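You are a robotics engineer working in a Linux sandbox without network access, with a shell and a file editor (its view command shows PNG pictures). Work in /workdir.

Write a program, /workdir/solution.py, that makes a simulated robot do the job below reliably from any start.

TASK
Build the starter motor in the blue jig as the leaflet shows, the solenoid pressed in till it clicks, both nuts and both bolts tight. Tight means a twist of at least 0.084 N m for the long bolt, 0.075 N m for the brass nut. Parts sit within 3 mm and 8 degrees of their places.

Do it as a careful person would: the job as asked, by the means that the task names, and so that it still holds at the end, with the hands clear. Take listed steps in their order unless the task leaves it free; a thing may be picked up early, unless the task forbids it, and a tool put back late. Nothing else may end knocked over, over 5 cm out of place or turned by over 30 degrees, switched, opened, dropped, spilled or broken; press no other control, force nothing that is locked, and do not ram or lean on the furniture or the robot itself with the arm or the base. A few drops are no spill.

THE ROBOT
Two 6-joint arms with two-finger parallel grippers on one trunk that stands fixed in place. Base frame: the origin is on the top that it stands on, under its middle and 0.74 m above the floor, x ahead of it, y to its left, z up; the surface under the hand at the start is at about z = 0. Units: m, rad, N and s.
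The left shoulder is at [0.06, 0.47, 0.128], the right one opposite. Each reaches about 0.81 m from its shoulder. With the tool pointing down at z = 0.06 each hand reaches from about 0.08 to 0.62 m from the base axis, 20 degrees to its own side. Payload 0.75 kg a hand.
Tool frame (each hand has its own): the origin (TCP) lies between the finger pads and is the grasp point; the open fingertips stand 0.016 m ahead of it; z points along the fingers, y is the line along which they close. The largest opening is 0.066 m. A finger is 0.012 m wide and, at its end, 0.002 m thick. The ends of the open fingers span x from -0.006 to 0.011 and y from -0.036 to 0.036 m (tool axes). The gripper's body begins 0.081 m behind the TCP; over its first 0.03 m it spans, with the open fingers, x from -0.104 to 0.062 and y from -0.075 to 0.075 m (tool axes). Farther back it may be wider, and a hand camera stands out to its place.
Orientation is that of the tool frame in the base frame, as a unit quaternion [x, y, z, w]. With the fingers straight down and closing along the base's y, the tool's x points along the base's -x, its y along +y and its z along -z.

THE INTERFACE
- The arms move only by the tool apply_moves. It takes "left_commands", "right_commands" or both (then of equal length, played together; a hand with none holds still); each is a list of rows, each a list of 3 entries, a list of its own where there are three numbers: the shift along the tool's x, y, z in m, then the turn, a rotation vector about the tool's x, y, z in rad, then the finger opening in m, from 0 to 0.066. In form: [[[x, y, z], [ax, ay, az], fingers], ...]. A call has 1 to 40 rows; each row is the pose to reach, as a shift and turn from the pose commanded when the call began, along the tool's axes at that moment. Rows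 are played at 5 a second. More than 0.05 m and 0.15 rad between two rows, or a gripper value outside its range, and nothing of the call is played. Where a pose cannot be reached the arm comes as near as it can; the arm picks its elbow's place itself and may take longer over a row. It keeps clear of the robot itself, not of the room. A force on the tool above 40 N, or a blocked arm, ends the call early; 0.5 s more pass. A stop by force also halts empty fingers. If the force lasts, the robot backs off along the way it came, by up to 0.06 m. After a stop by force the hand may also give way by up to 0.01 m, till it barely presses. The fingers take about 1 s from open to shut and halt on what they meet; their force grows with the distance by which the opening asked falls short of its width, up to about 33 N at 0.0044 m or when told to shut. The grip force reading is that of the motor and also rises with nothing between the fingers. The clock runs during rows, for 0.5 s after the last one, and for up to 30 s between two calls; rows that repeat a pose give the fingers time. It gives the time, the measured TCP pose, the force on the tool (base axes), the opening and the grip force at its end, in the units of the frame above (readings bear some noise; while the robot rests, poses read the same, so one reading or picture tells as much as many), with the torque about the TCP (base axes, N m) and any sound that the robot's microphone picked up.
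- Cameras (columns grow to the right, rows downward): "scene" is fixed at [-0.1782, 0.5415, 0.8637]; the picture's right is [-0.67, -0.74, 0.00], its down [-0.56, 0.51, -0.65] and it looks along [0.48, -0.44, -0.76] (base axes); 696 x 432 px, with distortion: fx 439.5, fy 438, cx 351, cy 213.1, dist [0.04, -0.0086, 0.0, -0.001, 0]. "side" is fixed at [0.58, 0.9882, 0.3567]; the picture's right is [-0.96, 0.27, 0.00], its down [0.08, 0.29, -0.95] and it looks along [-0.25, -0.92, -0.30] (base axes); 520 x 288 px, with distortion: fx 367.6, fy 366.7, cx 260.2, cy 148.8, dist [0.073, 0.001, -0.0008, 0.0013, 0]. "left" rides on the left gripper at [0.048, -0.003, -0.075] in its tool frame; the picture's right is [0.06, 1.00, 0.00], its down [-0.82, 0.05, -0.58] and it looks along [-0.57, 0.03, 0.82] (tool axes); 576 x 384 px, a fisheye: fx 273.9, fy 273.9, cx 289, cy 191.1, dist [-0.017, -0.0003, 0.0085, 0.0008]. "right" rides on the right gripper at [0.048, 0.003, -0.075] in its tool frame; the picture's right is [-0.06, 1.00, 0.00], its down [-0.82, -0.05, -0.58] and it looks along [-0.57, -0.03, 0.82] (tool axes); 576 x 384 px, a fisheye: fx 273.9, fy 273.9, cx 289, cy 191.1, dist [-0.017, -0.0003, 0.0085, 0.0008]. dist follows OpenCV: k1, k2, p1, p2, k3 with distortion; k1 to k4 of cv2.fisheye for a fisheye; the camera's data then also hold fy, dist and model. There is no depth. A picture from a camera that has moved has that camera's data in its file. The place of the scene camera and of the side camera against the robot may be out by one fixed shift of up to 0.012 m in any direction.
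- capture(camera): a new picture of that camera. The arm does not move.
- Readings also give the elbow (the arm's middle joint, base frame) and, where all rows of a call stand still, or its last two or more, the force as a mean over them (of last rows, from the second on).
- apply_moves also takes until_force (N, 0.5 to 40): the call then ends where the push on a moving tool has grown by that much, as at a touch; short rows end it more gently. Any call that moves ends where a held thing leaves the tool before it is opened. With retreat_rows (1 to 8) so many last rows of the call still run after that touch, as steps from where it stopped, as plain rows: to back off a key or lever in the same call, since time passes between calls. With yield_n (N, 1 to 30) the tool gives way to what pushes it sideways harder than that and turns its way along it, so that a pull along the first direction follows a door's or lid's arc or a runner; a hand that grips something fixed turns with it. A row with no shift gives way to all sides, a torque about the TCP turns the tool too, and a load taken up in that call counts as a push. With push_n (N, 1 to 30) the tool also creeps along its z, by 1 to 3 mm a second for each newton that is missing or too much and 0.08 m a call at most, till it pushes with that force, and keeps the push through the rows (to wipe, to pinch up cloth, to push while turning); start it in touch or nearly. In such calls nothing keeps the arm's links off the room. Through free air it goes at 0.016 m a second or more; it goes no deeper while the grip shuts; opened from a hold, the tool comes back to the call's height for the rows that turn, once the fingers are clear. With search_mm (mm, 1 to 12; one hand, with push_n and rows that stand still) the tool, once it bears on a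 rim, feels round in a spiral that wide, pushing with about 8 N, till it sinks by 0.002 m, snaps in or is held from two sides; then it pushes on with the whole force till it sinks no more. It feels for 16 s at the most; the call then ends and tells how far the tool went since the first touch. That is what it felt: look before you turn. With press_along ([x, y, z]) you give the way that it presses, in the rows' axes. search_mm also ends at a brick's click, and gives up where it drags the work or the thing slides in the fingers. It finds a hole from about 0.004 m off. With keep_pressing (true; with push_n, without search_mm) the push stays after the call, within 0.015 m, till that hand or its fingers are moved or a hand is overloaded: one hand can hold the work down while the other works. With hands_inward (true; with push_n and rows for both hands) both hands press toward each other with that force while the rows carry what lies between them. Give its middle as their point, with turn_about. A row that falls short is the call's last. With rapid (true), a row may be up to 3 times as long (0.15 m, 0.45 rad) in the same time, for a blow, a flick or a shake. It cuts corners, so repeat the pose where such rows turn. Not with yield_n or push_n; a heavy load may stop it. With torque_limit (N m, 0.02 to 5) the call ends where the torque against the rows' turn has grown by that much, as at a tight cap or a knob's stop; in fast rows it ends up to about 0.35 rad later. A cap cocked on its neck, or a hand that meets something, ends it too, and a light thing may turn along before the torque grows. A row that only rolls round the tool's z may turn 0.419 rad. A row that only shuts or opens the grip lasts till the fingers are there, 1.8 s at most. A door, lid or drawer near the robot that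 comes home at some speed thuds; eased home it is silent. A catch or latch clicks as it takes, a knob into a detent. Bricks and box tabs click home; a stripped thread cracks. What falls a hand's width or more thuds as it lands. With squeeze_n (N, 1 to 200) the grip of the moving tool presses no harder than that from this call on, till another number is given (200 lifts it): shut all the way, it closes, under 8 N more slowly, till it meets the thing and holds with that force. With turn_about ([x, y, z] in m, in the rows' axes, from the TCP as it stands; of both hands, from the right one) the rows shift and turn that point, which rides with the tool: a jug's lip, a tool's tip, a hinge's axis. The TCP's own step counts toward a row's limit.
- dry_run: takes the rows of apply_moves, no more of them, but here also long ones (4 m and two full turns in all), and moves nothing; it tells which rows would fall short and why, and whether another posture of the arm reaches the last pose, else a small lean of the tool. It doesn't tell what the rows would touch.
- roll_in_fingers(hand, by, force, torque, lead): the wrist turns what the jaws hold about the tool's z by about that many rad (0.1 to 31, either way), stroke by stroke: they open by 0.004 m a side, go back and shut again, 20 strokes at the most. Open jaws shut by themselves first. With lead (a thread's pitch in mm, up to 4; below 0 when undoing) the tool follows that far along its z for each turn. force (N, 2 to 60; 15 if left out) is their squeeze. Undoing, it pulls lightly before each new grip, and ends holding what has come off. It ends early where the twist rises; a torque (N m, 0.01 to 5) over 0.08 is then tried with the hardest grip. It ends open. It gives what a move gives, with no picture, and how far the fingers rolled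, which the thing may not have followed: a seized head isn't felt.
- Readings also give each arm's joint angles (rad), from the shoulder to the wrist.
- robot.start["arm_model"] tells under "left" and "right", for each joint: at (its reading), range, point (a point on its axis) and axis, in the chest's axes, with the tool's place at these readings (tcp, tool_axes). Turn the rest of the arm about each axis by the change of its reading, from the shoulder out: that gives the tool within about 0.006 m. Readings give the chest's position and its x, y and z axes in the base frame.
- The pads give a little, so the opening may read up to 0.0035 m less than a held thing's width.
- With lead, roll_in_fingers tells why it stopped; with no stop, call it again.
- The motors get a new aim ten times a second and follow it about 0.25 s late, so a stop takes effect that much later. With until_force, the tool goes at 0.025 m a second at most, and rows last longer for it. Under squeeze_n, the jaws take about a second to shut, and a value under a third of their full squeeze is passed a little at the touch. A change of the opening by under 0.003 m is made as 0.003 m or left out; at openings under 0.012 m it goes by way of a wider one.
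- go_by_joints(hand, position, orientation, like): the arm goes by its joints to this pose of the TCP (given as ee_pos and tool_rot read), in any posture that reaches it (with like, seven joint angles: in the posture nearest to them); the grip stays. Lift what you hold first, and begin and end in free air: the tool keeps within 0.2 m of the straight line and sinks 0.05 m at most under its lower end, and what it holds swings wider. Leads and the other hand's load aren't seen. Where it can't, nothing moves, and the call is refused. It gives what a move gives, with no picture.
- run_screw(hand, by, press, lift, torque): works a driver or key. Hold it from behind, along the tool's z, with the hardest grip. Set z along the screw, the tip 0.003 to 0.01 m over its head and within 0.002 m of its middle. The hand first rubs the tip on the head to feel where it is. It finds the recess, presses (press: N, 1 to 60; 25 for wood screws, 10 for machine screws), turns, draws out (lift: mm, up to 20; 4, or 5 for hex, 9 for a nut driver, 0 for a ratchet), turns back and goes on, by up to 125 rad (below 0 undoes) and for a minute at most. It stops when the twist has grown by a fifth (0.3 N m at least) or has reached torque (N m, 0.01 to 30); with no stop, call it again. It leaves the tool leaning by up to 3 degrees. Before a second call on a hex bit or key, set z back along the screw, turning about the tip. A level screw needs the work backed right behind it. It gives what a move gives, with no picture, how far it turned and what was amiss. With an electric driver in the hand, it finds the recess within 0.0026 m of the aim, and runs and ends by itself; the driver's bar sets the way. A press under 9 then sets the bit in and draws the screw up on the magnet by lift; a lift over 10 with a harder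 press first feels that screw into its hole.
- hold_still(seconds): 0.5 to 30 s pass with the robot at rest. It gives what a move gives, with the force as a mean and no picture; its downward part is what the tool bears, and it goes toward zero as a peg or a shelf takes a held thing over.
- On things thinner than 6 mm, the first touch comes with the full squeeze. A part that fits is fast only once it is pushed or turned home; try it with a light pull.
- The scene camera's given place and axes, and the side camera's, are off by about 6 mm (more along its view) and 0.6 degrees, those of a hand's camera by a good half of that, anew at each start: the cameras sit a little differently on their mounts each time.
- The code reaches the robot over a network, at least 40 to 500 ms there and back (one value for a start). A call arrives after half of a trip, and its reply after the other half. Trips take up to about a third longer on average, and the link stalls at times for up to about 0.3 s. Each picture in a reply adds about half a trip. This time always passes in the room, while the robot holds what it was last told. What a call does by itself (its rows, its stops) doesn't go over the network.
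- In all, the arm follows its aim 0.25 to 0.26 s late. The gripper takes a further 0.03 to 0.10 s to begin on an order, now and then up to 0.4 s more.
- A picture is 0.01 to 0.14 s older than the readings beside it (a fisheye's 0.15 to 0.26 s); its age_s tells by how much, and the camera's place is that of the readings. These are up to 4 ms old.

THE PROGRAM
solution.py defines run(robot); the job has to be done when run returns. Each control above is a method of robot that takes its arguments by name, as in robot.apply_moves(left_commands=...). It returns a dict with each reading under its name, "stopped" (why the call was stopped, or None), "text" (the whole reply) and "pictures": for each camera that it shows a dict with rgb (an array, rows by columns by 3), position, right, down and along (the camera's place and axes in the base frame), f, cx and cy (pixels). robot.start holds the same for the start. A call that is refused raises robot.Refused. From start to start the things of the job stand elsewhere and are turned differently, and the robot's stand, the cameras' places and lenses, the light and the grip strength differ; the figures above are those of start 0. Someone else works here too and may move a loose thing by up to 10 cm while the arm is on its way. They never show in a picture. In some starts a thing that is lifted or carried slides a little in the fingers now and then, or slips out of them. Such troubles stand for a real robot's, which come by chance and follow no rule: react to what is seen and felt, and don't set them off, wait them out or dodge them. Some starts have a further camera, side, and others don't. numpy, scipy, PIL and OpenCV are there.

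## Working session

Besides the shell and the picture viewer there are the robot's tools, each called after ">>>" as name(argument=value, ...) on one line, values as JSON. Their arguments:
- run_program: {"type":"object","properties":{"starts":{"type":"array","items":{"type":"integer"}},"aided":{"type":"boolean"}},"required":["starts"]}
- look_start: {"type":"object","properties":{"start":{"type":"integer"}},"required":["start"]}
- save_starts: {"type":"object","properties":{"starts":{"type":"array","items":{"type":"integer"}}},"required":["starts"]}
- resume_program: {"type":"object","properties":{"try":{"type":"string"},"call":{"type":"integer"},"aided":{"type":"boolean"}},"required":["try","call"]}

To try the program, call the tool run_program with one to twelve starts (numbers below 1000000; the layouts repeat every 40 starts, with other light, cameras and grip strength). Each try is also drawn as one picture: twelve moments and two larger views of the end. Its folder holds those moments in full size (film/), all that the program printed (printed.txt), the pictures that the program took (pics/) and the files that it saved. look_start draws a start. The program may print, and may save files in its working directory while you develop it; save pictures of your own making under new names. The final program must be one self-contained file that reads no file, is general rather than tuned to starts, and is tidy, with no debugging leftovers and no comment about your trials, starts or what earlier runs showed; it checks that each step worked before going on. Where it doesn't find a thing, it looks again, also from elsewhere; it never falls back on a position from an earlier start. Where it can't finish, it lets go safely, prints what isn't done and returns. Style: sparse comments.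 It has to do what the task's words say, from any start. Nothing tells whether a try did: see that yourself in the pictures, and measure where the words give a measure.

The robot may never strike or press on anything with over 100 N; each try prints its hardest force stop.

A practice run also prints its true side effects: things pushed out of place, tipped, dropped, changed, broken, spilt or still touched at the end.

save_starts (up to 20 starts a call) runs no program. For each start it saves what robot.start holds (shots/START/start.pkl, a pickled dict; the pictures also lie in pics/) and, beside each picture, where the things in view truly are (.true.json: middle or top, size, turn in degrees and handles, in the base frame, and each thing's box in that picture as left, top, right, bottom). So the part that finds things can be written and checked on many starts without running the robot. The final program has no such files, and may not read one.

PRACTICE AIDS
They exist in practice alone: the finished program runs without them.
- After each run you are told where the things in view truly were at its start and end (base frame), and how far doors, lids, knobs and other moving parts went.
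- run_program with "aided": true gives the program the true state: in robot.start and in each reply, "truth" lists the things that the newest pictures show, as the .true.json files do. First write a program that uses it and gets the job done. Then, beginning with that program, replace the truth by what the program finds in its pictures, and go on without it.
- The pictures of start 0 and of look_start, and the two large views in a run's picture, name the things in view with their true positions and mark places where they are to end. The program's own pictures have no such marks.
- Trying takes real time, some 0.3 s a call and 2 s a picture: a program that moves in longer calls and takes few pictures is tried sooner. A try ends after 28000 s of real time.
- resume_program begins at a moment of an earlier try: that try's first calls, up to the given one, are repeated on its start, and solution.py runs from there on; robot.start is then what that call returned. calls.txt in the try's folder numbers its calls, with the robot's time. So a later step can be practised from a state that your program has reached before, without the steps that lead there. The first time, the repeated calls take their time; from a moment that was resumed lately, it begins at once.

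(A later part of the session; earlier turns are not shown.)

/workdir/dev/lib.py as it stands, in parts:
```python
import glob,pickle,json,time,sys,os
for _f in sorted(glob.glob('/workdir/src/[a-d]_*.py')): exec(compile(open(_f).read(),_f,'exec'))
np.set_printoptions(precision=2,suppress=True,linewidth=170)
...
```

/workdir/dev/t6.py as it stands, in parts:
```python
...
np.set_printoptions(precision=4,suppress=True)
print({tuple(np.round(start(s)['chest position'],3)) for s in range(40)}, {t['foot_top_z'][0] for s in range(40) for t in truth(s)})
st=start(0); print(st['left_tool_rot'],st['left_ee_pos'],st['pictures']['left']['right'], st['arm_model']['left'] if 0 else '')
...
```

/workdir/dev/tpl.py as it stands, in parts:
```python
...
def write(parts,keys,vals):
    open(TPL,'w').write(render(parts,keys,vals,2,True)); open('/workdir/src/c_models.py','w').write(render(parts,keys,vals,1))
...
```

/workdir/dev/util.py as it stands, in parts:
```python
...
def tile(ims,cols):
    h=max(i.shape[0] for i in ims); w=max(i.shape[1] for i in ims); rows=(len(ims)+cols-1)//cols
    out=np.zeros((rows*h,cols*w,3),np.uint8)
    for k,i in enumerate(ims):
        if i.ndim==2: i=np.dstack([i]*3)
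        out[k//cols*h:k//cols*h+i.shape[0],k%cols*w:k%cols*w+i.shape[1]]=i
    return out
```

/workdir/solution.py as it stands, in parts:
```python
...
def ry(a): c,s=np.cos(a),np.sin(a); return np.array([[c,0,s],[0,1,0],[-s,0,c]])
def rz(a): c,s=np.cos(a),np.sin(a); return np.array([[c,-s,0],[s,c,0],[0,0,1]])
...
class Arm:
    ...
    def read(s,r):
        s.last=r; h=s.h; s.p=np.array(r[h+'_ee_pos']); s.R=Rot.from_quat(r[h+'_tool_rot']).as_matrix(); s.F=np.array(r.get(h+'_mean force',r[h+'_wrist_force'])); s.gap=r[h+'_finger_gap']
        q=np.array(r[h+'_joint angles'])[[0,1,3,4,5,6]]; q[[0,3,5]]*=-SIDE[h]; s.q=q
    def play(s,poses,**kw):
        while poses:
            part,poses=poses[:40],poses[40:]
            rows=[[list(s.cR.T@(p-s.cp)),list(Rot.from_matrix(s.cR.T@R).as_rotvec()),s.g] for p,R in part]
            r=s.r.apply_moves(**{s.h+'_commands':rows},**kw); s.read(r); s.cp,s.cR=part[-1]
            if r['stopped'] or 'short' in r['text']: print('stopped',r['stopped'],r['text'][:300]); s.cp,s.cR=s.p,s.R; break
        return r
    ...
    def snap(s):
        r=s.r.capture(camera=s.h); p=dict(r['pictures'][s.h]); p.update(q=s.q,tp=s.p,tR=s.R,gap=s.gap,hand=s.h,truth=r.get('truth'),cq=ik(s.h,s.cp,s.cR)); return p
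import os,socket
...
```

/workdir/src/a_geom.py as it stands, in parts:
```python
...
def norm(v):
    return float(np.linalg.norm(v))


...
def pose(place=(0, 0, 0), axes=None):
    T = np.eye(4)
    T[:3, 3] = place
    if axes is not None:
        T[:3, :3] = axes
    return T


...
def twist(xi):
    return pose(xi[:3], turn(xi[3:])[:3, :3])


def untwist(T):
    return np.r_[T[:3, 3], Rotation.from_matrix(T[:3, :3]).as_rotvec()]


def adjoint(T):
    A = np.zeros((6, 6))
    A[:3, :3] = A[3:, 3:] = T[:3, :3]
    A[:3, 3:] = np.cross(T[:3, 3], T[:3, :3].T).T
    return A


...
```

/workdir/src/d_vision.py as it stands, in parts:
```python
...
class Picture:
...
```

View /workdir/tmp/o.png

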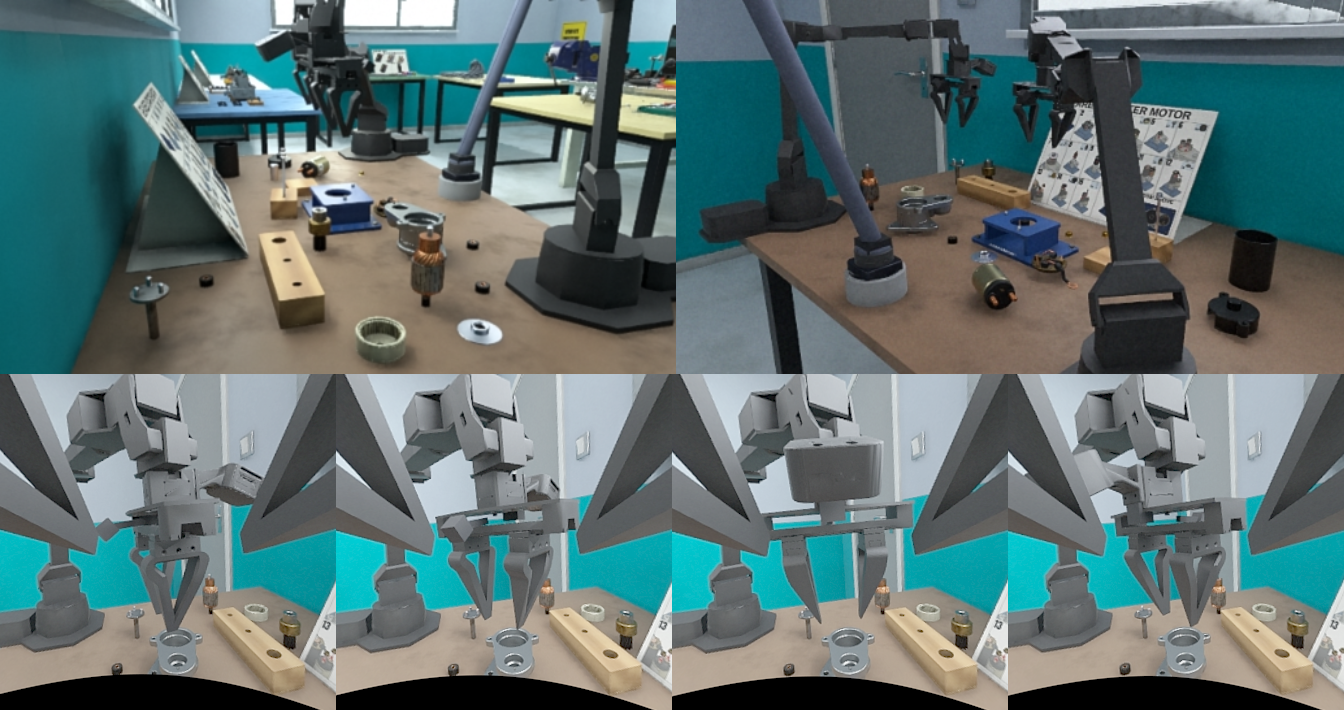

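```bash
cd /workdir && cat > src/e_arm.py <<'E'


# ---------------------------------------------------------------- arms

ELBOW, FOREARM, HAND = np.array([0.0596, 0, 0.3]), 0.3, 0.1997
JOINT_AXES = (2, 1, 1, 2, 1, 2)
JOINT_LOW = np.array([-2.9, -1.5, 0.45, -2.3, 0.25, -2.98])
JOINT_HIGH = np.array([2.9, 1.18, 2.9, 2.3, 2.14, 2.98])
STIFFNESS = np.array([43, 130, 227, 10, 37, 10.0])
DOWN = np.diag([-1.0, 1, -1, 1])
OPEN = 0.066


class Trouble(Exception):
    """A step didn't go as planned."""


def spin(axis, angles):
    T = np.tile(np.eye(4), np.shape(angles) + (1, 1))
    a, b = (axis + 1) % 3, (axis + 2) % 3
    T[..., a, a] = T[..., b, b] = np.cos(angles)
    T[..., b, a] = np.sin(angles)
    T[..., a, b] = -T[..., b, a]
    return T


def links(base, q):
    """The frame after each joint; the last is the tool's."""
    frames, T = [], base
    for j, axis in enumerate(JOINT_AXES):
        T = T @ pose({2: ELBOW, 3: FOREARM * EZ, 5: HAND * EZ}.get(j, 0)) @ spin(axis, q[..., j])
        frames.append(T)
    return frames


def joints_for(T):
    """Joint angles for tool poses in the shoulder's frame; a pose out of reach gives a straight elbow."""
    x, y, z = np.moveaxis(T[..., :3, 3] - HAND * T[..., :3, 2], -1, 0)
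    upper, bend, span = norm(ELBOW), np.arctan2(ELBOW[0], ELBOW[2]), np.sqrt(x * x + y * y + z * z)
    a = np.arccos(np.clip((upper ** 2 + span ** 2 - FOREARM ** 2) / (2 * upper * span), -1, 1))
    b = np.arccos(np.clip((span ** 2 - upper ** 2 - FOREARM ** 2) / (2 * upper * FOREARM), -1, 1))
    waist, shoulder, elbow = np.arctan2(y, x), np.arctan2(np.hypot(x, y), z) - a - bend, b + bend
    M = spin(1, -shoulder - elbow) @ spin(2, -waist) @ T
    return np.stack([waist, shoulder, elbow, np.arctan2(M[..., 1, 2], M[..., 0, 2]),
                     np.arccos(np.clip(M[..., 2, 2], -1, 1)), np.arctan2(M[..., 2, 1], -M[..., 2, 0])], -1)


def slack(q):
    """How far joint angles are from their nearest limit."""
    return np.minimum(q - JOINT_LOW, JOINT_HIGH - q).min(-1)


def jacobian(frames):
    """Twist of the tool, in its own frame, per turn of each joint."""
    back = inv(frames[-1])
    return np.array([adjoint(back @ T)[:, 3 + axis] for T, axis in zip(frames, JOINT_AXES)]).T


def steps_between(poses):
    moves = np.linalg.norm(np.diff(poses[:, :3, 3], axis=0), axis=1)
    cosines = (np.einsum('nij,nij->n', poses[1:, :3, :3], poses[:-1, :3, :3]) - 1) / 2
    return moves, np.arccos(np.clip(cosines, -1, 1))


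class Arm:
    """One arm. Poses are true ones: the readings, corrected by what the cameras have shown."""

    def __init__(self, robot, name):
        self.robot, self.name, self.side = robot, name, 1 if name == 'left' else -1
        self.shoulder = pose(np.add(robot.start['chest position'], (0.06, 0.47 * self.side, 0)))
        self.base, self.zero, self.tip, self.sightings = self.shoulder, np.zeros(6), np.eye(4), []
        self.read(robot.start)
        self.aim, self.aimed, self.opening = self.reading, self.q, OPEN
        self.mount = inv(self.reading) @ Picture(robot.start['pictures'][name]).given
        self.lead = np.c_[(0, -5, 0, -3, 0, 2), (2, 13, 5, 3.5, 3, 3.5)] * MM
        self.doubt = np.array([np.diag([4, 0.25 * f / MM]) ** 2 for f in self.lead[:, 1]]) * MM ** 2
        self.adrift, self.held, self.grip, self.sounds = True, None, None, []

    def read(self, reply):
        def get(key):
            return np.array(reply[f'{self.name}_{key}'], float)

        self.reading = pose(get('ee_pos'), Rotation.from_quat(get('tool_rot')).as_matrix())
        q = get('joint angles')[[0, 1, 3, 4, 5, 6]] * np.where(np.array(JOINT_AXES) == 2, -self.side, 1)
        frames = links(self.shoulder, q)
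        self.q = q + np.linalg.pinv(jacobian(frames)[:3], 0.05) @ (inv(frames[-1]) @ self.reading)[:3, 3]
        self.gap, self.force, self.torque = float(get('finger_gap')), get('wrist_force'), get('torque')
        self.squeeze = float(get('grip_force'))

    def frames(self, q):
        frames = links(self.base, q + self.zero)
        return frames[:-1] + [frames[-1] @ self.tip]

    @property
    def tool(self):
        return self.frames(self.q)[-1]

    def solve(self, T):
        return joints_for(inv(self.base) @ T @ inv(self.tip)) - self.zero

    def learn(self, q, tool, spread):
        """Refits the joints' zeros and both ends of the arm to every true tool pose seen so far."""
        weight = np.linalg.inv(spread + np.diag([0.0007] * 3 + [0.003] * 3) ** 2)
        self.sightings = [s for s in self.sightings if np.abs(s[0] - q).max() > 0.15] + [(q, tool, weight)]
        prior = np.repeat([0.012, 0.035, 0.006, 0.003, 0.003, 0.003], 3) ** -2.0
        for _ in range(2):
            away = np.r_[self.zero, untwist(inv(self.shoulder) @ self.base), untwist(self.tip)]
            H, b = np.diag(prior), -prior * away
            for q, tool, weight in self.sightings:
                frames = self.frames(q)
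                A = np.c_[jacobian(frames[:-1] + [frames[-1]]), adjoint(inv(frames[-1]) @ self.base), np.eye(6)]
                miss = untwist(inv(frames[-1]) @ tool)
                weight = weight / max(1, miss @ weight @ miss / 30) ** 0.5
                H, b = H + A.T @ weight @ A, b + A.T @ weight @ miss
            x = np.linalg.solve(H, b)
            self.zero, self.base, self.tip = self.zero + x[:6], self.base @ twist(x[6:12]), self.tip @ twist(x[12:])

    def line(self, T, step=0.012):
        """Joint angles along the straight line from the tool to T."""
        start = self.tool
        move = untwist(inv(start) @ T)
        n = int(max(norm(move[:3]) / step, norm(move[3:]) / (step * 8))) + 1
        path = self.solve(np.array([start @ twist(move * (i + 1) / n) for i in range(n)]))
        if slack(path).min() < -0.06 or np.abs(np.diff(np.r_[[self.q], path], axis=0)).max() > 0.6:
            raise Trouble(f"the {self.name} arm can't reach along that line")
        return path

    def _paced(self, path, speed, ease):
        """One set of joint angles per row, at this speed, slowing toward the end."""
        path = np.r_[[self.q], path]
        fine = np.concatenate([np.linspace(a, b, int(np.abs(b - a).max() / 0.02) + 1, endpoint=False)
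                               for a, b in zip(path, path[1:])] + [path[-1:]])
        moves, turns = steps_between(links(self.shoulder, fine)[-1])
        rows = np.r_[0, np.cumsum(np.max([moves / (0.2 * speed), turns / min(0.135, 3 * speed),
                                          np.abs(np.diff(fine, axis=0)).max(1) / 0.2], 0) + 1e-9)]
        marks = np.linspace(0, rows[-1], int(rows[-1]) + 2)
        if ease and rows[-1] > 0.5:
            marks = np.r_[marks[:-1], marks[-1] - marks[1] * np.array([0.45, 0.12, 0])]
        return np.array([np.interp(marks, rows, column) for column in fine.T]).T

    def follow(self, path, speed=0.2, opening=None, push=None, free=True, ease=True, rest=0, **limits):
        """Plays a joint path, leading each joint by its friction, and by a push (N) if one is given."""
        points = self._paced(np.array(path), speed, ease)
        ways, way = [], np.zeros(6)
        for i, step in enumerate(np.diff(points, axis=0)):
            ahead = points[min(i + 6, len(points) - 1)] - points[i]
            way = np.where((np.abs(ahead) > 0.0004) & (ahead * step > 0), np.sign(step), way)
            ways.append(way)
        idle = np.clip((self.aimed - self.q - self.lead[:, 0]) / self.lead[:, 1], -0.6, 0.6)
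        ways = np.array(ways)
        aims = points[1:] + self.lead[:, 0] + self.lead[:, 1] * np.where(ways == 0, idle, ways)
        if push is not None:
            frames = self.frames(points[-1])
            give = jacobian(frames)[:3].T @ (push @ frames[-1][:3, :3]) / STIFFNESS
            aims = np.r_[aims, aims[-1] + np.linspace(0, give, int(norm(push) / 4) + 2)[1:]]
        self.opening = self.opening if opening is None else min(opening, OPEN)
        whole = self._send(np.r_[aims, np.tile(aims[-1], (rest, 1))], **limits)
        self.doubt[:, 0, 0] += (0.0002 + 0.006 * np.abs(points[-1] - points[0]).max()) ** 2
        if whole and free and push is None:
            self._adapt(np.where(np.abs(points[-1] - points[max(0, len(points) - 7)]) > 0.0004, way, 0))
        return whole

    def _adapt(self, way):
        for j in np.flatnonzero(way):
            h, P = np.array([1, way[j]]), self.doubt[j]
            gain = P @ h / (h @ P @ h + 0.0007 ** 2)
            self.lead[j] += gain * np.clip(self.aimed[j] - self.q[j] - h @ self.lead[j], -0.03, 0.03)
            self.lead[j, 1] = np.clip(self.lead[j, 1], 0.0003, 0.025)
            self.doubt[j] = P - np.outer(gain, h @ P) + np.diag([0, 0.0002 ** 2])

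    def _send(self, aims, **limits):
        aims = np.r_[[self.aimed], aims]
        moves, turns = steps_between(links(self.shoulder, aims)[-1])
        parts = np.maximum(moves / 0.046, turns / 0.14).astype(int) + 1
        aims = np.concatenate([np.linspace(a, b, n + 1)[1:] for a, b, n in zip(aims, aims[1:], parts)])
        for batch in np.array_split(aims, -(-len(aims) // 40)):
            poses = links(self.shoulder, batch)[-1]
            rows = [[xi[:3].tolist(), xi[3:].tolist(), self.opening] for xi in map(untwist, inv(self.aim) @ poses)]
            reply = self.call('apply_moves', **{f'{self.name}_commands': rows}, **limits)
            self.aim, self.aimed = poses[-1], batch[-1]
            if reply['stopped'] or 'short' in reply['text']:
                self.lose_aim()
                return False
        return True

    def call(self, control, **arguments):
        reply = getattr(self.robot, control)(**arguments)
        self.read(reply)
        self.sounds.append(reply['text'])
        return reply

    def lose_aim(self):
        self.aim, self.aimed, self.adrift = self.reading, self.q, True

    def find_aim(self):
        """In free air, makes the robot's commanded pose a known one again."""
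        if self.adrift:
            aim = links(self.shoulder, self.aimed)[-1]
            self.call('go_by_joints', hand=self.name, position=aim[:3, 3].tolist(),
                      orientation=Rotation.from_matrix(aim[:3, :3]).as_quat().tolist(),
                      like=np.insert(self.aimed * np.where(np.array(JOINT_AXES) == 2, -self.side, 1), 2, 0).tolist())
            self.aim, self.adrift = aim, False

    def go(self, T, speed=0.1, within=None, **options):
        """Moves the tool straight to T, with up to three corrections to come within that distance."""
        whole = self.follow(self.line(T), speed, **options)
        for _ in range(3 if within and whole else 0):
            miss = untwist(inv(self.tool) @ T)
            if norm(miss[:3]) + 0.03 * norm(miss[3:]) > within:
                whole = self.follow(self.line(T), 0.03)
        return whole

    def set_fingers(self, opening, **limits):
        self.opening = min(opening, OPEN)
        self._send(self.aimed[None], **limits)

    def load_changed(self):
        self.doubt[:, 0, 0] += 0.008 ** 2

    def picture(self):
        reply = self.robot.capture(camera=self.name)
        self.read(reply)
        return Picture(reply['pictures'][self.name])
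E
sed -i 's/jacobian(frames\[:-1\] + \[frames\[-1\]\])/jacobian(frames)/' src/e_arm.py
cat > dev/build.py <<'E'
import glob,sys
files=sorted(glob.glob('/workdir/src/*.py'))+['/workdir/dev/'+a for a in sys.argv[1:]]
open('/workdir/solution.py','w').write(''.join(open(f).read() for f in files))
E
sed -i "s#\[a-d\]_\*.py#[a-y]_*.py#" dev/lib.py
cat > dev/x1.py <<'E'

import pickle
def run(robot):
    log=[]
    class R:
        start=robot.start
        def __getattr__(s,n):
            def f(**k):
                r=getattr(robot,n)(**k); return r
            return f
    A={h:Arm(R(),h) for h in ('left','right')}
    rng=np.random.default_rng(0)
    for h,a in A.items():
        a.find_aim(); print(a.sounds[-1][:600] if h=='left' else '')
        a.follow([a.solve(pose((0.3,0.45*a.side,0.28))@DOWN)])
    for h,a in A.items():
        for k in range(6):
            T=pose((0.3,a.side*rng.uniform(0.03,0.3),rng.uniform(0.17,0.3)))@rz(-a.side*1.0)@ry(-rng.uniform(0.4,0.8))@DOWN
            moves=[None]+[rng.normal(size=3)*s for s in (0.003,0.001,0.001,0.0005)]+[np.array([0,0,-0.02]),np.array([0,0,0.01])]
            for m in moves:
                if m is not None: T=pose(m)@T
                for rep in range(2):
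                    q0=a.q; q=a.solve(T); lead=a.lead.copy()
                    if m is None and rep==0: a.follow([q])
                    else: a.go(T,0.04)
                    log.append((h,m,rep,q0,q,a.aimed,a.q,lead,a.force,a.torque,(a.tool[:3,3]-T[:3,3])*1e3))
        a.follow([a.solve(pose((0.3,0.45*a.side,0.28))@DOWN)])
    pickle.dump(log,open('log.pkl','wb'))
E
python3 dev/build.py x1.py && python3 -c "import solution"
```

```text
(no output)
```

>>> run_program(starts=[10,5])

```text
start 10: the program ran to its end; ended at 185 s after 174 calls; force stops 0; side effects: none; picture: runs/010_start10/film.png
truly, at the start (base frame, m): nose casting middle [0.315, 0.212, 0.035], turned -102.0 degrees; pinion clutch middle [0.567, 0.224, 0.038], turned -176.0 degrees; ring gear middle [0.583, 0.362, 0.013], turned -61.0 degrees; planet carrier middle [0.252, 0.357, 0.038], turned 127.0 degrees; planet gear middle [0.239, 0.086, 0.006], turned -24.0 degrees; planet gear middle [0.184, 0.111, 0.006], turned 162.0 degrees; planet gear middle [0.206, 0.251, 0.006], turned 96.0 degrees; bearing plate middle [0.442, 0.015, 0.005], turned 166.0 degrees; armature middle [0.472, 0.42, 0.06], turned -100.0 degrees; magnet barrel middle [0.583, -0.402, 0.045], turned 69.0 degrees; solenoid plunger middle [0.224, -0.331, 0.022], turned -32.0 degrees; brush plate middle [0.252, -0.21, 0.016], turned -154.0 degrees; brush cover middle [0.19, -0.082, 0.02], turned -88.0 degrees; new solenoid middle [0.398, -0.414, 0.026], turned 106.0 degrees; long bolt middle [0.478, -0.195, 0.071], turned -111.0 degrees; long bolt middle [0.463, -0.236, 0.071], turned -111.0 degrees
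truly, at the end (base frame, m): nose casting middle [0.315, 0.212, 0.035], turned -102.0 degrees; pinion clutch middle [0.567, 0.224, 0.038], turned -176.0 degrees; ring gear middle [0.583, 0.362, 0.013], turned -61.0 degrees; planet carrier middle [0.252, 0.357, 0.038], turned 127.0 degrees; planet gear middle [0.239, 0.086, 0.006], turned -24.0 degrees; planet gear middle [0.184, 0.111, 0.006], turned 162.0 degrees; planet gear middle [0.206, 0.251, 0.006], turned 96.0 degrees; bearing plate middle [0.442, 0.015, 0.005], turned 166.0 degrees; armature middle [0.472, 0.42, 0.06], turned -100.0 degrees; magnet barrel middle [0.583, -0.402, 0.045], turned 69.0 degrees; solenoid plunger middle [0.224, -0.331, 0.022], turned -32.0 degrees; brush plate middle [0.252, -0.21, 0.016], turned -154.0 degrees; brush cover middle [0.19, -0.082, 0.02], turned -88.0 degrees; new solenoid middle [0.398, -0.414, 0.026], turned 106.0 degrees; long bolt middle [0.478, -0.195, 0.071], turned -111.0 degrees; long bolt middle [0.463, -0.236, 0.071], turned -111.0 degrees
time: 0.8
left_ee_pos: [0.3221, 0.1438, 0.2332]
left_tool_rot: [0.003, 1.0, 0.008, -0.006]
left_wrist_force: [0.6, -1.3, 2.1]
left_torque: [0.02, -0.06, -0.02]
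left_finger_gap: 0.066
left_grip_force: 0.0
left_joint angles: [0.894, 0.22, 0.0, 1.267, 0.0, 1.676, 0.888]
left_elbow: [0.1368, 0.3741, 0.4078]
right_ee_pos: [0.3251, -0.1367, 0.2353]
right_tool_rot: [-0.003, 1.0, -0.007, -0.005]
right_wrist_force: [-3.0, -2.2, -1.9]
right_torque: [0.19, -0.09, 0.04]
right_finger_gap: 0.066
right_grip_force: 0.0
right_joint angles: [0.899, 0.246, 0.0, 1.223, 0.0, 1.689, 0.892]
right_elbow: [0.1411, -0.

start 5: the program ran to its end; ended at 217 s after 174 calls; force stops 0; side effects: none; picture: runs/010_start5/film.png
truly, at the start (base frame, m): nose casting middle [0.343, 0.132, 0.035], turned -91.0 degrees; pinion clutch middle [0.678, 0.217, 0.038], turned 51.0 degrees; ring gear middle [0.448, 0.007, 0.013], turned 104.0 degrees; planet carrier middle [0.486, 0.257, 0.042], turned -89.0 degrees; planet gear middle [0.422, 0.352, 0.006], turned -68.0 degrees; planet gear middle [0.162, 0.321, 0.006], turned 145.0 degrees; planet gear middle [0.201, 0.349, 0.006], turned -94.0 degrees; bearing plate middle [0.299, 0.279, 0.005], turned 139.0 degrees; armature middle [0.192, 0.227, 0.06], turned -112.0 degrees; magnet barrel middle [0.607, -0.472, 0.045], turned -36.0 degrees; solenoid plunger middle [0.313, -0.154, 0.022], turned 19.0 degrees; brush plate middle [0.189, -0.24, 0.009], turned -162.0 degrees; brush cover middle [0.371, -0.44, 0.02], turned -77.0 degrees; new solenoid middle [0.426, -0.104, 0.026], turned -69.0 degrees; long bolt middle [0.473, -0.239, 0.071], turned -99.0 degrees; long bolt middle [0.467, -0.283, 0.071], turned -99.0 degrees
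truly, at the end (base frame, m): nose casting middle [0.343, 0.132, 0.035], turned -91.0 degrees; pinion clutch middle [0.678, 0.217, 0.038], turned 51.0 degrees; ring gear middle [0.448, 0.007, 0.013], turned 104.0 degrees; planet carrier middle [0.486, 0.257, 0.042], turned -89.0 degrees; planet gear middle [0.422, 0.352, 0.006], turned -68.0 degrees; planet gear middle [0.162, 0.321, 0.006], turned 145.0 degrees; planet gear middle [0.201, 0.349, 0.006], turned -94.0 degrees; bearing plate middle [0.299, 0.279, 0.005], turned 139.0 degrees; armature middle [0.192, 0.227, 0.06], turned -112.0 degrees; magnet barrel middle [0.607, -0.472, 0.045], turned -36.0 degrees; solenoid plunger middle [0.313, -0.154, 0.022], turned 19.0 degrees; brush plate middle [0.189, -0.24, 0.009], turned -162.0 degrees; brush cover middle [0.371, -0.44, 0.02], turned -77.0 degrees; new solenoid middle [0.426, -0.104, 0.026], turned -69.0 degrees; long bolt middle [0.473, -0.239, 0.071], turned -99.0 degrees; long bolt middle [0.467, -0.283, 0.071], turned -99.0 degrees
time: 0.9
left_ee_pos: [0.312, 0.1647, 0.254]
left_tool_rot: [0.003, 1.0, 0.006, -0.008]
left_wrist_force: [0.6, 0.1, 1.7]
left_torque: [-0.03, 0.02, 0.02]
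left_finger_gap: 0.0659
left_grip_force: 0.0
left_joint angles: [0.878, 0.143, 0.0, 1.302, 0.005, 1.714, 0.873]
left_elbow: [0.1251, 0.3921, 0.416]
right_ee_pos: [0.3343, -0.1136, 0.2649]
right_tool_rot: [-0.003, 1.0, -0.008, -0.004]
right_wrist_force: [-0.7, -1.0, -0.7]
right_torque: [0.1, 0.0, 0.02]
right_finger_gap: 0.0659
right_grip_force: 0.1
right_joint angles: [0.916, 0.37, 0.0, 0.937, -0.002, 1.854, 0.909]
right_elbow: [0.1601, -0.3
```

```bash
cd /workdir/dev && cat > t7.py <<'E'
from lib import *
np.set_printoptions(precision=1,suppress=True,linewidth=200)
for s in (10,5):
    L=pickle.load(open(f'../runs/010_start{s}/log.pkl','rb'))
    E=np.array([x[-1] for x in L]).reshape(2,6,7,2,3)
    print(s,'rms per move kind, first try',np.sqrt((E[:,:,:,0]**2).sum(-1).mean((0,1))),'second',np.sqrt((E[:,:,:,1]**2).sum(-1).mean((0,1))))
    for h in ('left','right'):
        l=[x for x in L if x[0]==h]; print(l[-1][7].T*1e3)
        tau=[];lead=[]
        for x in l:
            F=links(pose((0.06,0.47*(1 if h=='left' else -1),0.128)),x[6]); R=F[-1][:3,:3]; tau.append(jacobian(F).T@np.r_[x[8]@R,x[9]@R]); lead.append(x[5]-x[6])
        tau=np.array(tau); lead=np.array(lead); print('K',np.array([np.polyfit(tau[:,j],lead[:,j],1)[0]**-1 for j in range(6)]),np.array([np.corrcoef(tau[:,j],lead[:,j])[0,1] for j in range(6)])*100)
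L=pickle.load(open(f'../runs/010_start10/log.pkl','rb'))
for x in L[28:56]: print((x[4]-x[3])*1e3,(x[5]-x[6])*1e3,(x[6]-x[4])*1e3,x[-1])
E
python3 t7.py
```

```text
10 rms per move kind, first try [3.9 1.4 1.3 1.  1.2 1.7 1.1] second [2.  1.4 1.4 1.  1.3 1.2 1.2]
[[ 4.  -5.7 -7.4 -6.6 -1.9  2.9]
 [ 0.3  6.   6.3  2.3  2.9  2.4]]
K [-516.  -153.5 -228.5  799.8  939.5  164.7] [-13.7 -44.9 -81.9   2.5  18.3   4. ]
[[ 1.6 -6.  -8.   2.3 -3.8  0.8]
 [ 1.4  7.1  8.   4.3  2.5  2.8]]
K [-278.9 -187.5 -192.8 -142.9  653.2   50.3] [-25.1 -45.1 -90.5 -13.1  22.9   9.7]
5 rms per move kind, first try [4.3 2.  1.2 1.4 1.1 1.6 1.8] second [2.  1.6 1.3 1.7 1.3 1.2 1.5]
[[-0.3 -6.3 -8.1 -7.  -2.5  1.9]
 [ 2.7  6.1  6.   1.6  3.2  1.5]]
K [-265.1 -169.4 -201.2  249.1  510.2   26.6] [-22.8 -38.1 -89.3  10.3  32.4  24.6]
[[ 2.9 -8.6 -7.7  2.1 -3.8  3.3]
 [ 2.   6.6  8.3  1.1  3.9  0.3]]
K [-184.9 -202.6 -193.7 -185.4  643.9  -60.1] [-29.2 -41.3 -91.7 -14.9  28.8  -8.5]
[ 268.2 -258.9  376.5 -139.8   60.5  312.4] [  0.1 -17.4  -3.5   2.2   3.5  -1.8] [ 2.9 -6.2  1.8 -5.2 -6.9  4.6] [ 0.4 -0.1  2.1]
[-2.9  6.2 -1.8  5.2  6.9 -4.6] [ -4.8  -2.1 -14.9   7.2   3.6  -6.5] [ 0.9  3.8  1.4 -3.2 -0.6  1.6] [-0.  -0.3 -1.8]
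[ 5.  -1.7 -6.9  0.5  4.7  4.8] [  3.4 -20.  -15.1   1.9   2.2   3. ] [-3.4  1.2  0.6  4.4  1.1 -4.8] [-0.5 -0.1 -0.8]
[ 3.4 -1.2 -0.6 -4.4 -1.1  4.8] [  4.  -19.6 -13.3  -2.5  -2.8   4.5] [-2.2  0.2 -1.5  4.5  1.5 -3.8] [-0.  -0.   0.3]
[ 0.2 -1.8  0.2 -3.2  1.   1.1] [ -0.1 -17.7 -11.9  -3.6   1.9   1.4] [ 1.5 -1.8 -0.3  3.1  0.8  0.9] [0.5 0.9 0.6]
[-1.5  1.8  0.3 -3.1 -0.8 -0.9] [  3.9  -0.9 -10.5  -6.8  -0.    2.8] [-7.8 -0.2 -1.4  5.  -2.4 -8.1] [-0.9 -1.7  0.7]
[ 8.1  6.2 -9.  -4.8  6.8  7.8] [  1.3  -3.4 -12.8   2.9  -0.6   1.1] [ 2.1  2.4 -1.4 -6.6  3.   1.2] [-0.3 -0.3 -0.4]
[-2.1 -2.4  1.4  6.6 -3.  -1.2] [ -1.6 -20.7  -1.9   4.5  -4.6  -1.7] [ 2.   1.8 -1.5 -0.6  3.3  1.2] [ 0.3  0.5 -0.3]
[ 0.8 -1.1  0.4 -0.7 -2.6  2. ] [  3.  -19.6  -2.2  -1.9  -5.4   3.6] [-0.7 -0.2 -0.2  0.7  2.4 -2. ] [-0.4  0.2 -0.1]
[ 0.7  0.2  0.2 -0.7 -2.4  2. ] [  3.4 -15.6  -4.9  -2.2  -5.5   4.5] [-0.7 -0.6  0.3  0.7  1.7 -2. ] [-0.4  0.2 -0.1]
[  0.7   9.3  59.2  -6.3 -69.2  12.5] [ 3.8 -1.2 -1.6 -5.1 -6.8  6.8] [-0.9 -0.9 -0.8  3.3  2.4 -3.5] [-0.1  0.4  0.3]
[ 0.9  0.9  0.8 -3.3 -2.4  3.5] [ 4.  -2.8 -1.7 -7.1 -6.4  8.8] [-0.5  1.2 -0.2  3.5  0.6 -3.5] [ 0.3  0.3 -0.5]
[  0.5  -6.1 -29.   -0.5  33.3  -1.9] [  3.5 -16.4 -17.   -4.9   1.7  -3.1] [ 0.2 -3.3  3.8 -0.2 -1.8  3.9] [-0.5  0.6 -0.2]
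[-0.2  3.3 -3.8  0.2  1.8 -3.9] [  2.    1.1 -15.8  -5.7   1.1   7.3] [ 0.9 -2.7  0.1  2.2  0.1 -9.1] [0.3 0.7 0.8]
[ 233.4 -206.3  282.8 -270.4 -186.1  390.4] [  5.2 -14.6   2.3 -10.3  -7.5   6.4] [-1.6 -2.7 -4.7  5.3  1.8  0.6] [ 0.4 -0.1  2.3]
[ 1.6  2.7  4.7 -5.3 -1.8 -0.6] [  5.   -1.7   2.9 -11.3  -6.9   6.2] [ 0.1  3.8 -0.9  1.3 -0.6 -4.4] [ 0.6 -0.1 -0.8]
[ 29.9   5.9  -9.4 -20.   12.8  40.7] [  3.7   1.3 -14.7  -6.7  -1.7   6.3] [ 1.3 -1.9  3.4 -4.   1.5  1.3] [-1.   0.3 -0.7]
[-1.3  1.9 -3.4  4.  -1.5 -1.3] [ -2.8  -0.3 -14.1   2.5 -10.2  -0.6] [ 3.6  0.8  0.4 -4.   2.7  5.3] [-0.   0.5 -0.4]
[ -6.4  -5.2   0.4   7.   -0.5 -10.6] [ -5.9 -13.5  -0.5   0.9  -7.3  -2.9] [ 3.9 -2.   2.2  0.7 -1.5  4.6] [ 0.5  1.3 -0.2]
[-3.9  2.  -2.2 -0.7  1.5 -4.6] [ -1.1   3.2 -18.   -6.1   0.3   3.1] [-2.8 -2.9  3.9 -2.2 -1.8 -3.4] [-1.3 -0.5 -0.4]
[ 1.6 -2.2 -1.8  4.1  4.1  0.2] [  1.4  -9.5 -15.1  -1.8  -4.    2.2] [ 2.5 -4.6 -0.8  3.1  3.6  0.8] [-0.1  1.2  1.2]
[-2.5  4.6  0.8 -3.1 -3.6 -0.8] [-3.3 -0.4 -0.7 -1.4 -7.9  0.2] [ 0.5  2.2  1.  -5.9 -0.4  0.8] [-0.2 -0.6 -0.7]
[-2.3  0.2 -1.5  6.3 -2.  -2. ] [  0.   -2.9 -11.4  -2.3  -8.5   6.7] [-3.1  1.2 -4.3  2.4  0.4 -6. ] [ 0.3 -0.9  1.1]
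[ 3.1 -1.2  4.3 -2.4 -0.4  6. ] [  3.  -11.9   1.2  -5.1  -3.4   2.5] [-0.4 -0.  -1.3  0.4 -4.9  4. ] [ 1.  -0.3  0.9]
[  0.4  17.7  57.6 -30.3 -62.5  38.9] [  4.5   0.4  -0.4 -16.4  -5.1  14.8] [ -2.7   0.4   1.   11.5  -1.3 -10.9] [ 0.   0.8 -1.1]
[  2.7  -0.4  -1.  -11.5   1.3  10.9] [ -1.2 -12.6 -14.1   0.5  -0.4  -6.9] [  4.    0.6   0.1 -11.7  -0.9  17.1] [ 0.4 -0.4  0.5]
[ -4.  -10.1 -27.9  27.5  34.8 -39.5] [ -3.7 -13.1 -11.7  -0.8  -6.6  -0.3] [ 0.6  0.8 -2.3 -1.2  5.8  2.5] [-0.5 -0.1  0.2]
[-0.6 -0.8  2.3  1.2 -5.8 -2.5] [  2.1 -10.8   1.7  -5.6  -9.6   5.1] [-5.6 -1.9 -1.2  4.4  2.8 -4.5] [-1.3 -0.8  0.5]
```

```bash
cd /workdir && cat > dev/x2.py <<'E'

import pickle
def run(robot):
    log=[]
    a=Arm(robot,'left'); a.find_aim()
    T=pose((0.3,0.1,0.25))@rz(-1.0)@ry(-0.6)@DOWN; a.follow([a.solve(T)])
    def step(tag,d,n=1,hold=0,**k):
        q=a.aimed; a._send(np.array([q+np.array(d)*MM*min(1,(i+1)/n) for i in range(n+hold)]),**k); log.append((tag,a.aimed,a.q,a.aim,a.reading))
    for i in range(6): step('zero',[0]*6)
    for i in range(3): step('pre',[10]*6)
    for i in range(14): step('tiny',[0.3]*6)
    for i in range(14): step('small',[3]*6)
    for i in range(14): step('big',[-15]*6,3)
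    for i in range(14): step('hold',[15]*6,3,5)
    for i in range(8): step('zero',[0]*6,1,2)
    pickle.dump(log,open('log.pkl','wb'))
E
python3 dev/build.py x2.py
```

```text
(no output)
```

>>> run_program(starts=[10], aided=true)

```text
start 10: the program ran to its end; ended at 91 s after 75 calls; force stops 0; side effects: none; picture: runs/011_start10/film.png
truly, at the start (base frame, m): nose casting middle [0.315, 0.212, 0.035], turned -102.0 degrees; pinion clutch middle [0.567, 0.224, 0.038], turned -176.0 degrees; ring gear middle [0.583, 0.362, 0.013], turned -61.0 degrees; planet carrier middle [0.252, 0.357, 0.038], turned 127.0 degrees; planet gear middle [0.239, 0.086, 0.006], turned -24.0 degrees; planet gear middle [0.184, 0.111, 0.006], turned 162.0 degrees; planet gear middle [0.206, 0.251, 0.006], turned 96.0 degrees; bearing plate middle [0.442, 0.015, 0.005], turned 166.0 degrees; armature middle [0.472, 0.42, 0.06], turned -100.0 degrees; magnet barrel middle [0.583, -0.402, 0.045], turned 69.0 degrees; solenoid plunger middle [0.224, -0.331, 0.022], turned -32.0 degrees; brush plate middle [0.252, -0.21, 0.016], turned -154.0 degrees; brush cover middle [0.19, -0.082, 0.02], turned -88.0 degrees; new solenoid middle [0.398, -0.414, 0.026], turned 106.0 degrees; long bolt middle [0.478, -0.195, 0.071], turned -111.0 degrees; long bolt middle [0.463, -0.236, 0.071], turned -111.0 degrees
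truly, at the end (base frame, m): nose casting middle [0.315, 0.212, 0.035], turned -102.0 degrees; pinion clutch middle [0.567, 0.224, 0.038], turned -176.0 degrees; ring gear middle [0.583, 0.362, 0.013], turned -61.0 degrees; planet carrier middle [0.252, 0.357, 0.038], turned 127.0 degrees; planet gear middle [0.239, 0.086, 0.006], turned -24.0 degrees; planet gear middle [0.184, 0.111, 0.006], turned 162.0 degrees; planet gear middle [0.206, 0.251, 0.006], turned 96.0 degrees; bearing plate middle [0.442, 0.015, 0.005], turned 166.0 degrees; armature middle [0.472, 0.42, 0.06], turned -100.0 degrees; magnet barrel middle [0.583, -0.402, 0.045], turned 69.0 degrees; solenoid plunger middle [0.224, -0.331, 0.022], turned -32.0 degrees; brush plate middle [0.252, -0.21, 0.016], turned -154.0 degrees; brush cover middle [0.19, -0.082, 0.02], turned -88.0 degrees; new solenoid middle [0.398, -0.414, 0.026], turned 106.0 degrees; long bolt middle [0.478, -0.195, 0.071], turned -111.0 degrees; long bolt middle [0.463, -0.236, 0.071], turned -111.0 degrees
```

```bash
cd /workdir/dev && cat > t7.py <<'E'
from lib import *
np.set_printoptions(precision=1,suppress=True,linewidth=200)
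L=pickle.load(open(sorted(glob.glob('../runs/*_start10/log.pkl'))[-1],'rb'))
for t,c,q,A,R in L: print(t,*[f'{v:5.1f}' for v in (q-c)*1e3],'|',*[f'{v:5.1f}' for v in untwist(inv(A)@R)*1e3])
E
python3 t7.py
```

```text
zero   2.6  24.3   1.8   0.6   7.0   1.0 |   5.8   1.3  10.8  -2.4  33.9  -2.4
zero   2.4  24.2   1.9   0.5   7.1   1.0 |   5.9   1.2  10.8  -2.4  33.9  -2.4
zero   2.5  24.0   2.0   0.6   7.3   1.0 |   5.9   1.2  10.7  -2.4  33.9  -2.4
zero   2.4  23.9   2.1   0.5   7.4   1.0 |   6.0   1.2  10.7  -1.7  31.3  -2.7
zero   2.5  23.1   3.3   0.6   6.1   1.0 |   6.1   1.2  10.7  -1.7  31.3  -2.7
zero   2.3  22.9   3.3   0.5   6.2   1.0 |   6.0   1.1  10.5  -1.7  31.3  -2.7
pre  -5.4  13.2   5.2  -1.4  -4.0  -6.0 |   3.1  -2.7   6.9   4.2  13.4  -2.4
pre  -2.2   3.1   4.1  -4.0  -6.1  -2.0 |   0.7  -1.6   2.3   4.2   0.6  -4.5
pre  -2.8   2.0   5.9  -3.2  -2.1  -1.0 |   2.0  -1.9   2.3   4.8   3.7  -1.2
tiny  -3.0   1.9   7.9  -2.4  -2.3  -1.3 |   2.7  -1.9   2.7   2.7   6.3  -0.7
tiny  -3.3   1.8   7.7  -2.7  -2.6  -1.6 |   2.5  -2.1   2.6   3.0   5.4  -1.0
tiny  -3.5   1.6   7.7  -3.0  -2.7  -1.9 |   2.5  -2.2   2.5   3.4   4.5  -1.2
tiny  -0.5   1.2   8.1  -3.6  -2.5   2.8 |   2.7  -1.0   2.5   4.2   3.8   0.3
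tiny  -0.3   0.8   8.4  -3.7  -3.7   2.5 |   2.5  -0.9   2.4   2.8   3.8   0.5
tiny  -0.2   0.5   8.4  -3.8  -3.8   4.2 |   2.4  -0.9   2.2   3.2   2.9   0.3
tiny   0.0   2.6   8.1  -4.7  -0.6   5.9 |   3.2  -1.0   3.0   3.2   9.6   1.1
tiny  -0.2   4.8   6.9  -4.9   4.0   5.6 |   4.0  -1.2   3.7   4.7  14.7   0.8
tiny   0.8   5.0   5.9  -5.8   4.4   6.3 |   3.7  -0.9   3.5   5.5  14.0   2.2
tiny   1.5   5.0   5.6  -6.1   4.0   8.0 |   3.5  -0.6   3.4   5.9  13.0   2.0
tiny   1.2   4.8   5.4  -6.4   3.7   7.7 |   3.4  -0.8   3.3   6.2  12.1   1.8
tiny   2.1   4.7   4.9  -7.0   3.2   9.4 |   3.1  -0.5   3.2   6.5  11.2   1.6
tiny   2.9   4.4   5.1  -9.6   3.2  11.1 |   3.1  -0.6   3.1   6.9  10.3   1.3
tiny   2.8   4.3   4.8  -9.9   2.8  10.8 |   2.9  -0.6   3.0   7.2   9.3   1.1
small   0.0   1.3   5.5   1.3  -1.1  -6.2 |   2.0   0.0   1.9  -2.3   4.4  -5.1
small   0.7   0.8   3.4   3.5  -1.2  -4.2 |   1.2   0.8   1.2  -2.9   2.7  -2.5
small   1.3   1.4   2.6  -2.7   1.0  -0.2 |   1.4  -0.0   1.2   1.0   2.7  -3.9
small  -0.2   1.4   0.9  -0.8  -0.4  -1.2 |   0.4  -0.3   0.8   0.2   1.0  -1.3
small  -1.3   1.4   1.2   1.5  -2.6  -1.2 |   0.1  -0.3   0.9  -0.6  -0.8   1.2
small  -2.3   0.8   3.5  -1.5  -2.8   0.8 |   0.7  -1.4   1.2   2.5   1.4   1.2
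small  -1.9   6.5   0.9  -2.8   5.2   1.8 |   2.0  -1.5   2.9   2.6  10.8   1.9
small   2.1   4.1   1.3  -5.7   1.6   5.8 |   1.3  -0.3   2.1   4.5   6.9   2.0
small  -1.3   3.6   1.8  -1.9  -0.5   2.8 |   0.9  -1.0   1.9   2.0   3.2   3.0
small   1.7   3.3   4.1  -4.5  -1.2   4.8 |   1.7  -0.3   2.4   4.4   5.6   0.4
small  -2.2   7.2   0.8  -0.8   0.6  -3.2 |   1.0  -1.3   3.1   4.1   7.2  -1.7
small  -3.5   6.5  -0.4  -0.6  -0.4  -4.2 |   0.3  -1.7   2.5   2.2   5.6  -1.8
small  -6.0   4.6   0.6   2.6  -3.0  -7.2 |  -0.2  -2.2   1.9  -0.9   1.7  -2.6
small  -2.4   9.0  -2.1   0.4   5.0  -0.2 |   1.0  -1.2   3.1   1.1   9.4   1.5
big   4.2  23.5  13.5   1.3   8.3   5.8 |   9.6   0.5  12.8   0.4  46.1   2.9
big   4.4  21.3  14.1  -0.2   8.4   5.8 |   9.8   0.7  12.1   1.2  42.8   2.2
big   0.9  23.1  15.1   5.2   4.5  -0.2 |   9.9   0.5  13.2  -2.6  43.0  -0.3
big   4.2  26.7  10.8   1.7  10.1   0.8 |  10.1   1.7  13.7  -2.0  48.7  -2.2
big   6.0  20.8  13.1   1.0   9.6   2.8 |  10.2   2.8  11.8  -2.1  43.4  -0.3
big   0.6  25.0   9.9   3.5  12.7  -1.2 |  10.5   1.2  13.0  -4.4  46.9  -1.7
big  -0.2  26.1  10.1   6.6   8.5  -5.2 |  10.2   1.7  13.6  -6.6  44.6  -3.3
big   2.5  25.7   8.0   5.5  11.2   0.8 |   9.9   3.1  12.9  -9.1  43.0   0.0
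big   4.4  23.0  14.7  -2.3   4.6   0.8 |  10.9   3.3  13.2  -6.4  42.0  -6.7
big   1.5  21.1  17.7   4.4   5.2   1.8 |  12.2   3.5  13.1  -9.0  42.9  -1.8
big   1.6  21.8  11.7   1.8  10.3  -3.2 |  11.1   3.4  12.1  -8.0  43.3  -6.5
big   2.8  21.7  15.4  -4.1   7.8   4.8 |  12.2   3.7  12.8  -6.9  43.1  -1.6
big   6.5  21.0  13.8  -3.6  10.3   7.8 |  11.7   5.8  12.0  -8.8  41.8  -0.3
big   8.0  22.8  13.0  -3.7   8.2  12.8 |  11.3   6.9  12.6 -13.3  41.5   0.2
hold   1.0   6.4   3.5  -3.4   5.9   6.8 |   3.9   1.0   3.6  -1.3  15.7   1.7
hold   0.1   1.6   5.6  -7.4  -2.7   4.8 |   2.1  -0.5   1.9   5.5   4.5  -0.8
hold   2.2   2.4   6.2  -8.7  -1.9   7.8 |   2.5   0.3   2.4   3.8   6.5  -2.2
hold  -0.3   6.6   5.4  -2.5   4.2  -0.2 |   4.3   0.2   4.1   1.1  14.9  -1.8
hold  -1.1   5.4   0.9  -5.4  -1.1   3.8 |   1.2  -1.0   2.6   3.8   6.3  -0.6
hold   2.3   5.5  -1.3  -6.6   0.7   9.8 |   0.5   0.2   2.1   3.0   5.6   2.2
hold  -2.2   5.0   2.8  -5.8  -2.3   1.8 |   1.5  -1.7   2.9   5.4   4.2  -3.2
hold   5.2   4.0   2.8  -8.7  -4.1  10.8 |   0.8   1.0   2.4   4.3   0.0   1.2
hold   0.3   2.9   2.3  -4.3  -1.0   2.8 |   1.1  -0.6   1.8   4.6   4.1  -1.0
hold   1.5   1.3   1.7  -3.9   1.8   1.8 |   1.2  -0.0   1.0   2.9   5.5  -1.7
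hold  -1.6   3.0   0.8  -3.2  -2.3   0.8 |   0.2  -1.2   1.5   3.2   2.1   0.5
hold   0.8   2.1   1.6  -5.8   0.7   5.8 |   1.0  -0.7   1.3   5.8   5.0   2.1
hold  -0.5   0.7   3.3  -3.6  -1.2   4.8 |   1.0  -0.9   1.1   3.3   2.1   0.9
hold  -2.0   4.0  -0.6  -0.3   0.0  -2.2 |   0.1  -1.0   1.4   2.2   3.9  -0.8
zero  -1.7   4.2  -0.1  -0.2   0.3  -2.2 |   0.3  -0.9   1.7   2.2   3.9  -0.8
zero  -1.4   4.2   0.9  -0.1   1.0  -2.2 |   0.9  -0.8   1.9   0.5   4.9  -0.4
zero  -1.2   4.0   1.7  -0.1   0.3  -2.2 |   1.0  -0.8   2.0   0.5   4.9  -0.4
zero  -1.1   4.4   2.1  -0.0   0.3  -2.2 |   1.2  -0.7   2.3   1.4   6.6  -0.5
zero  -1.2   4.4   2.4  -0.1   1.4  -2.2 |   1.5  -0.8   2.4   1.0   6.9  -3.2
zero  -1.1   4.6   2.7  -0.0   1.5  -2.2 |   1.7  -0.8   2.5   1.0   6.9  -3.2
zero  -1.1   4.8   2.8  -0.0   1.4  -2.2 |   1.7  -0.8   2.6   2.3   8.7  -1.6
zero  -1.0   5.0   3.1   0.0   1.6  -2.2 |   1.9  -0.8   2.8   2.3   8.7  -1.6
```

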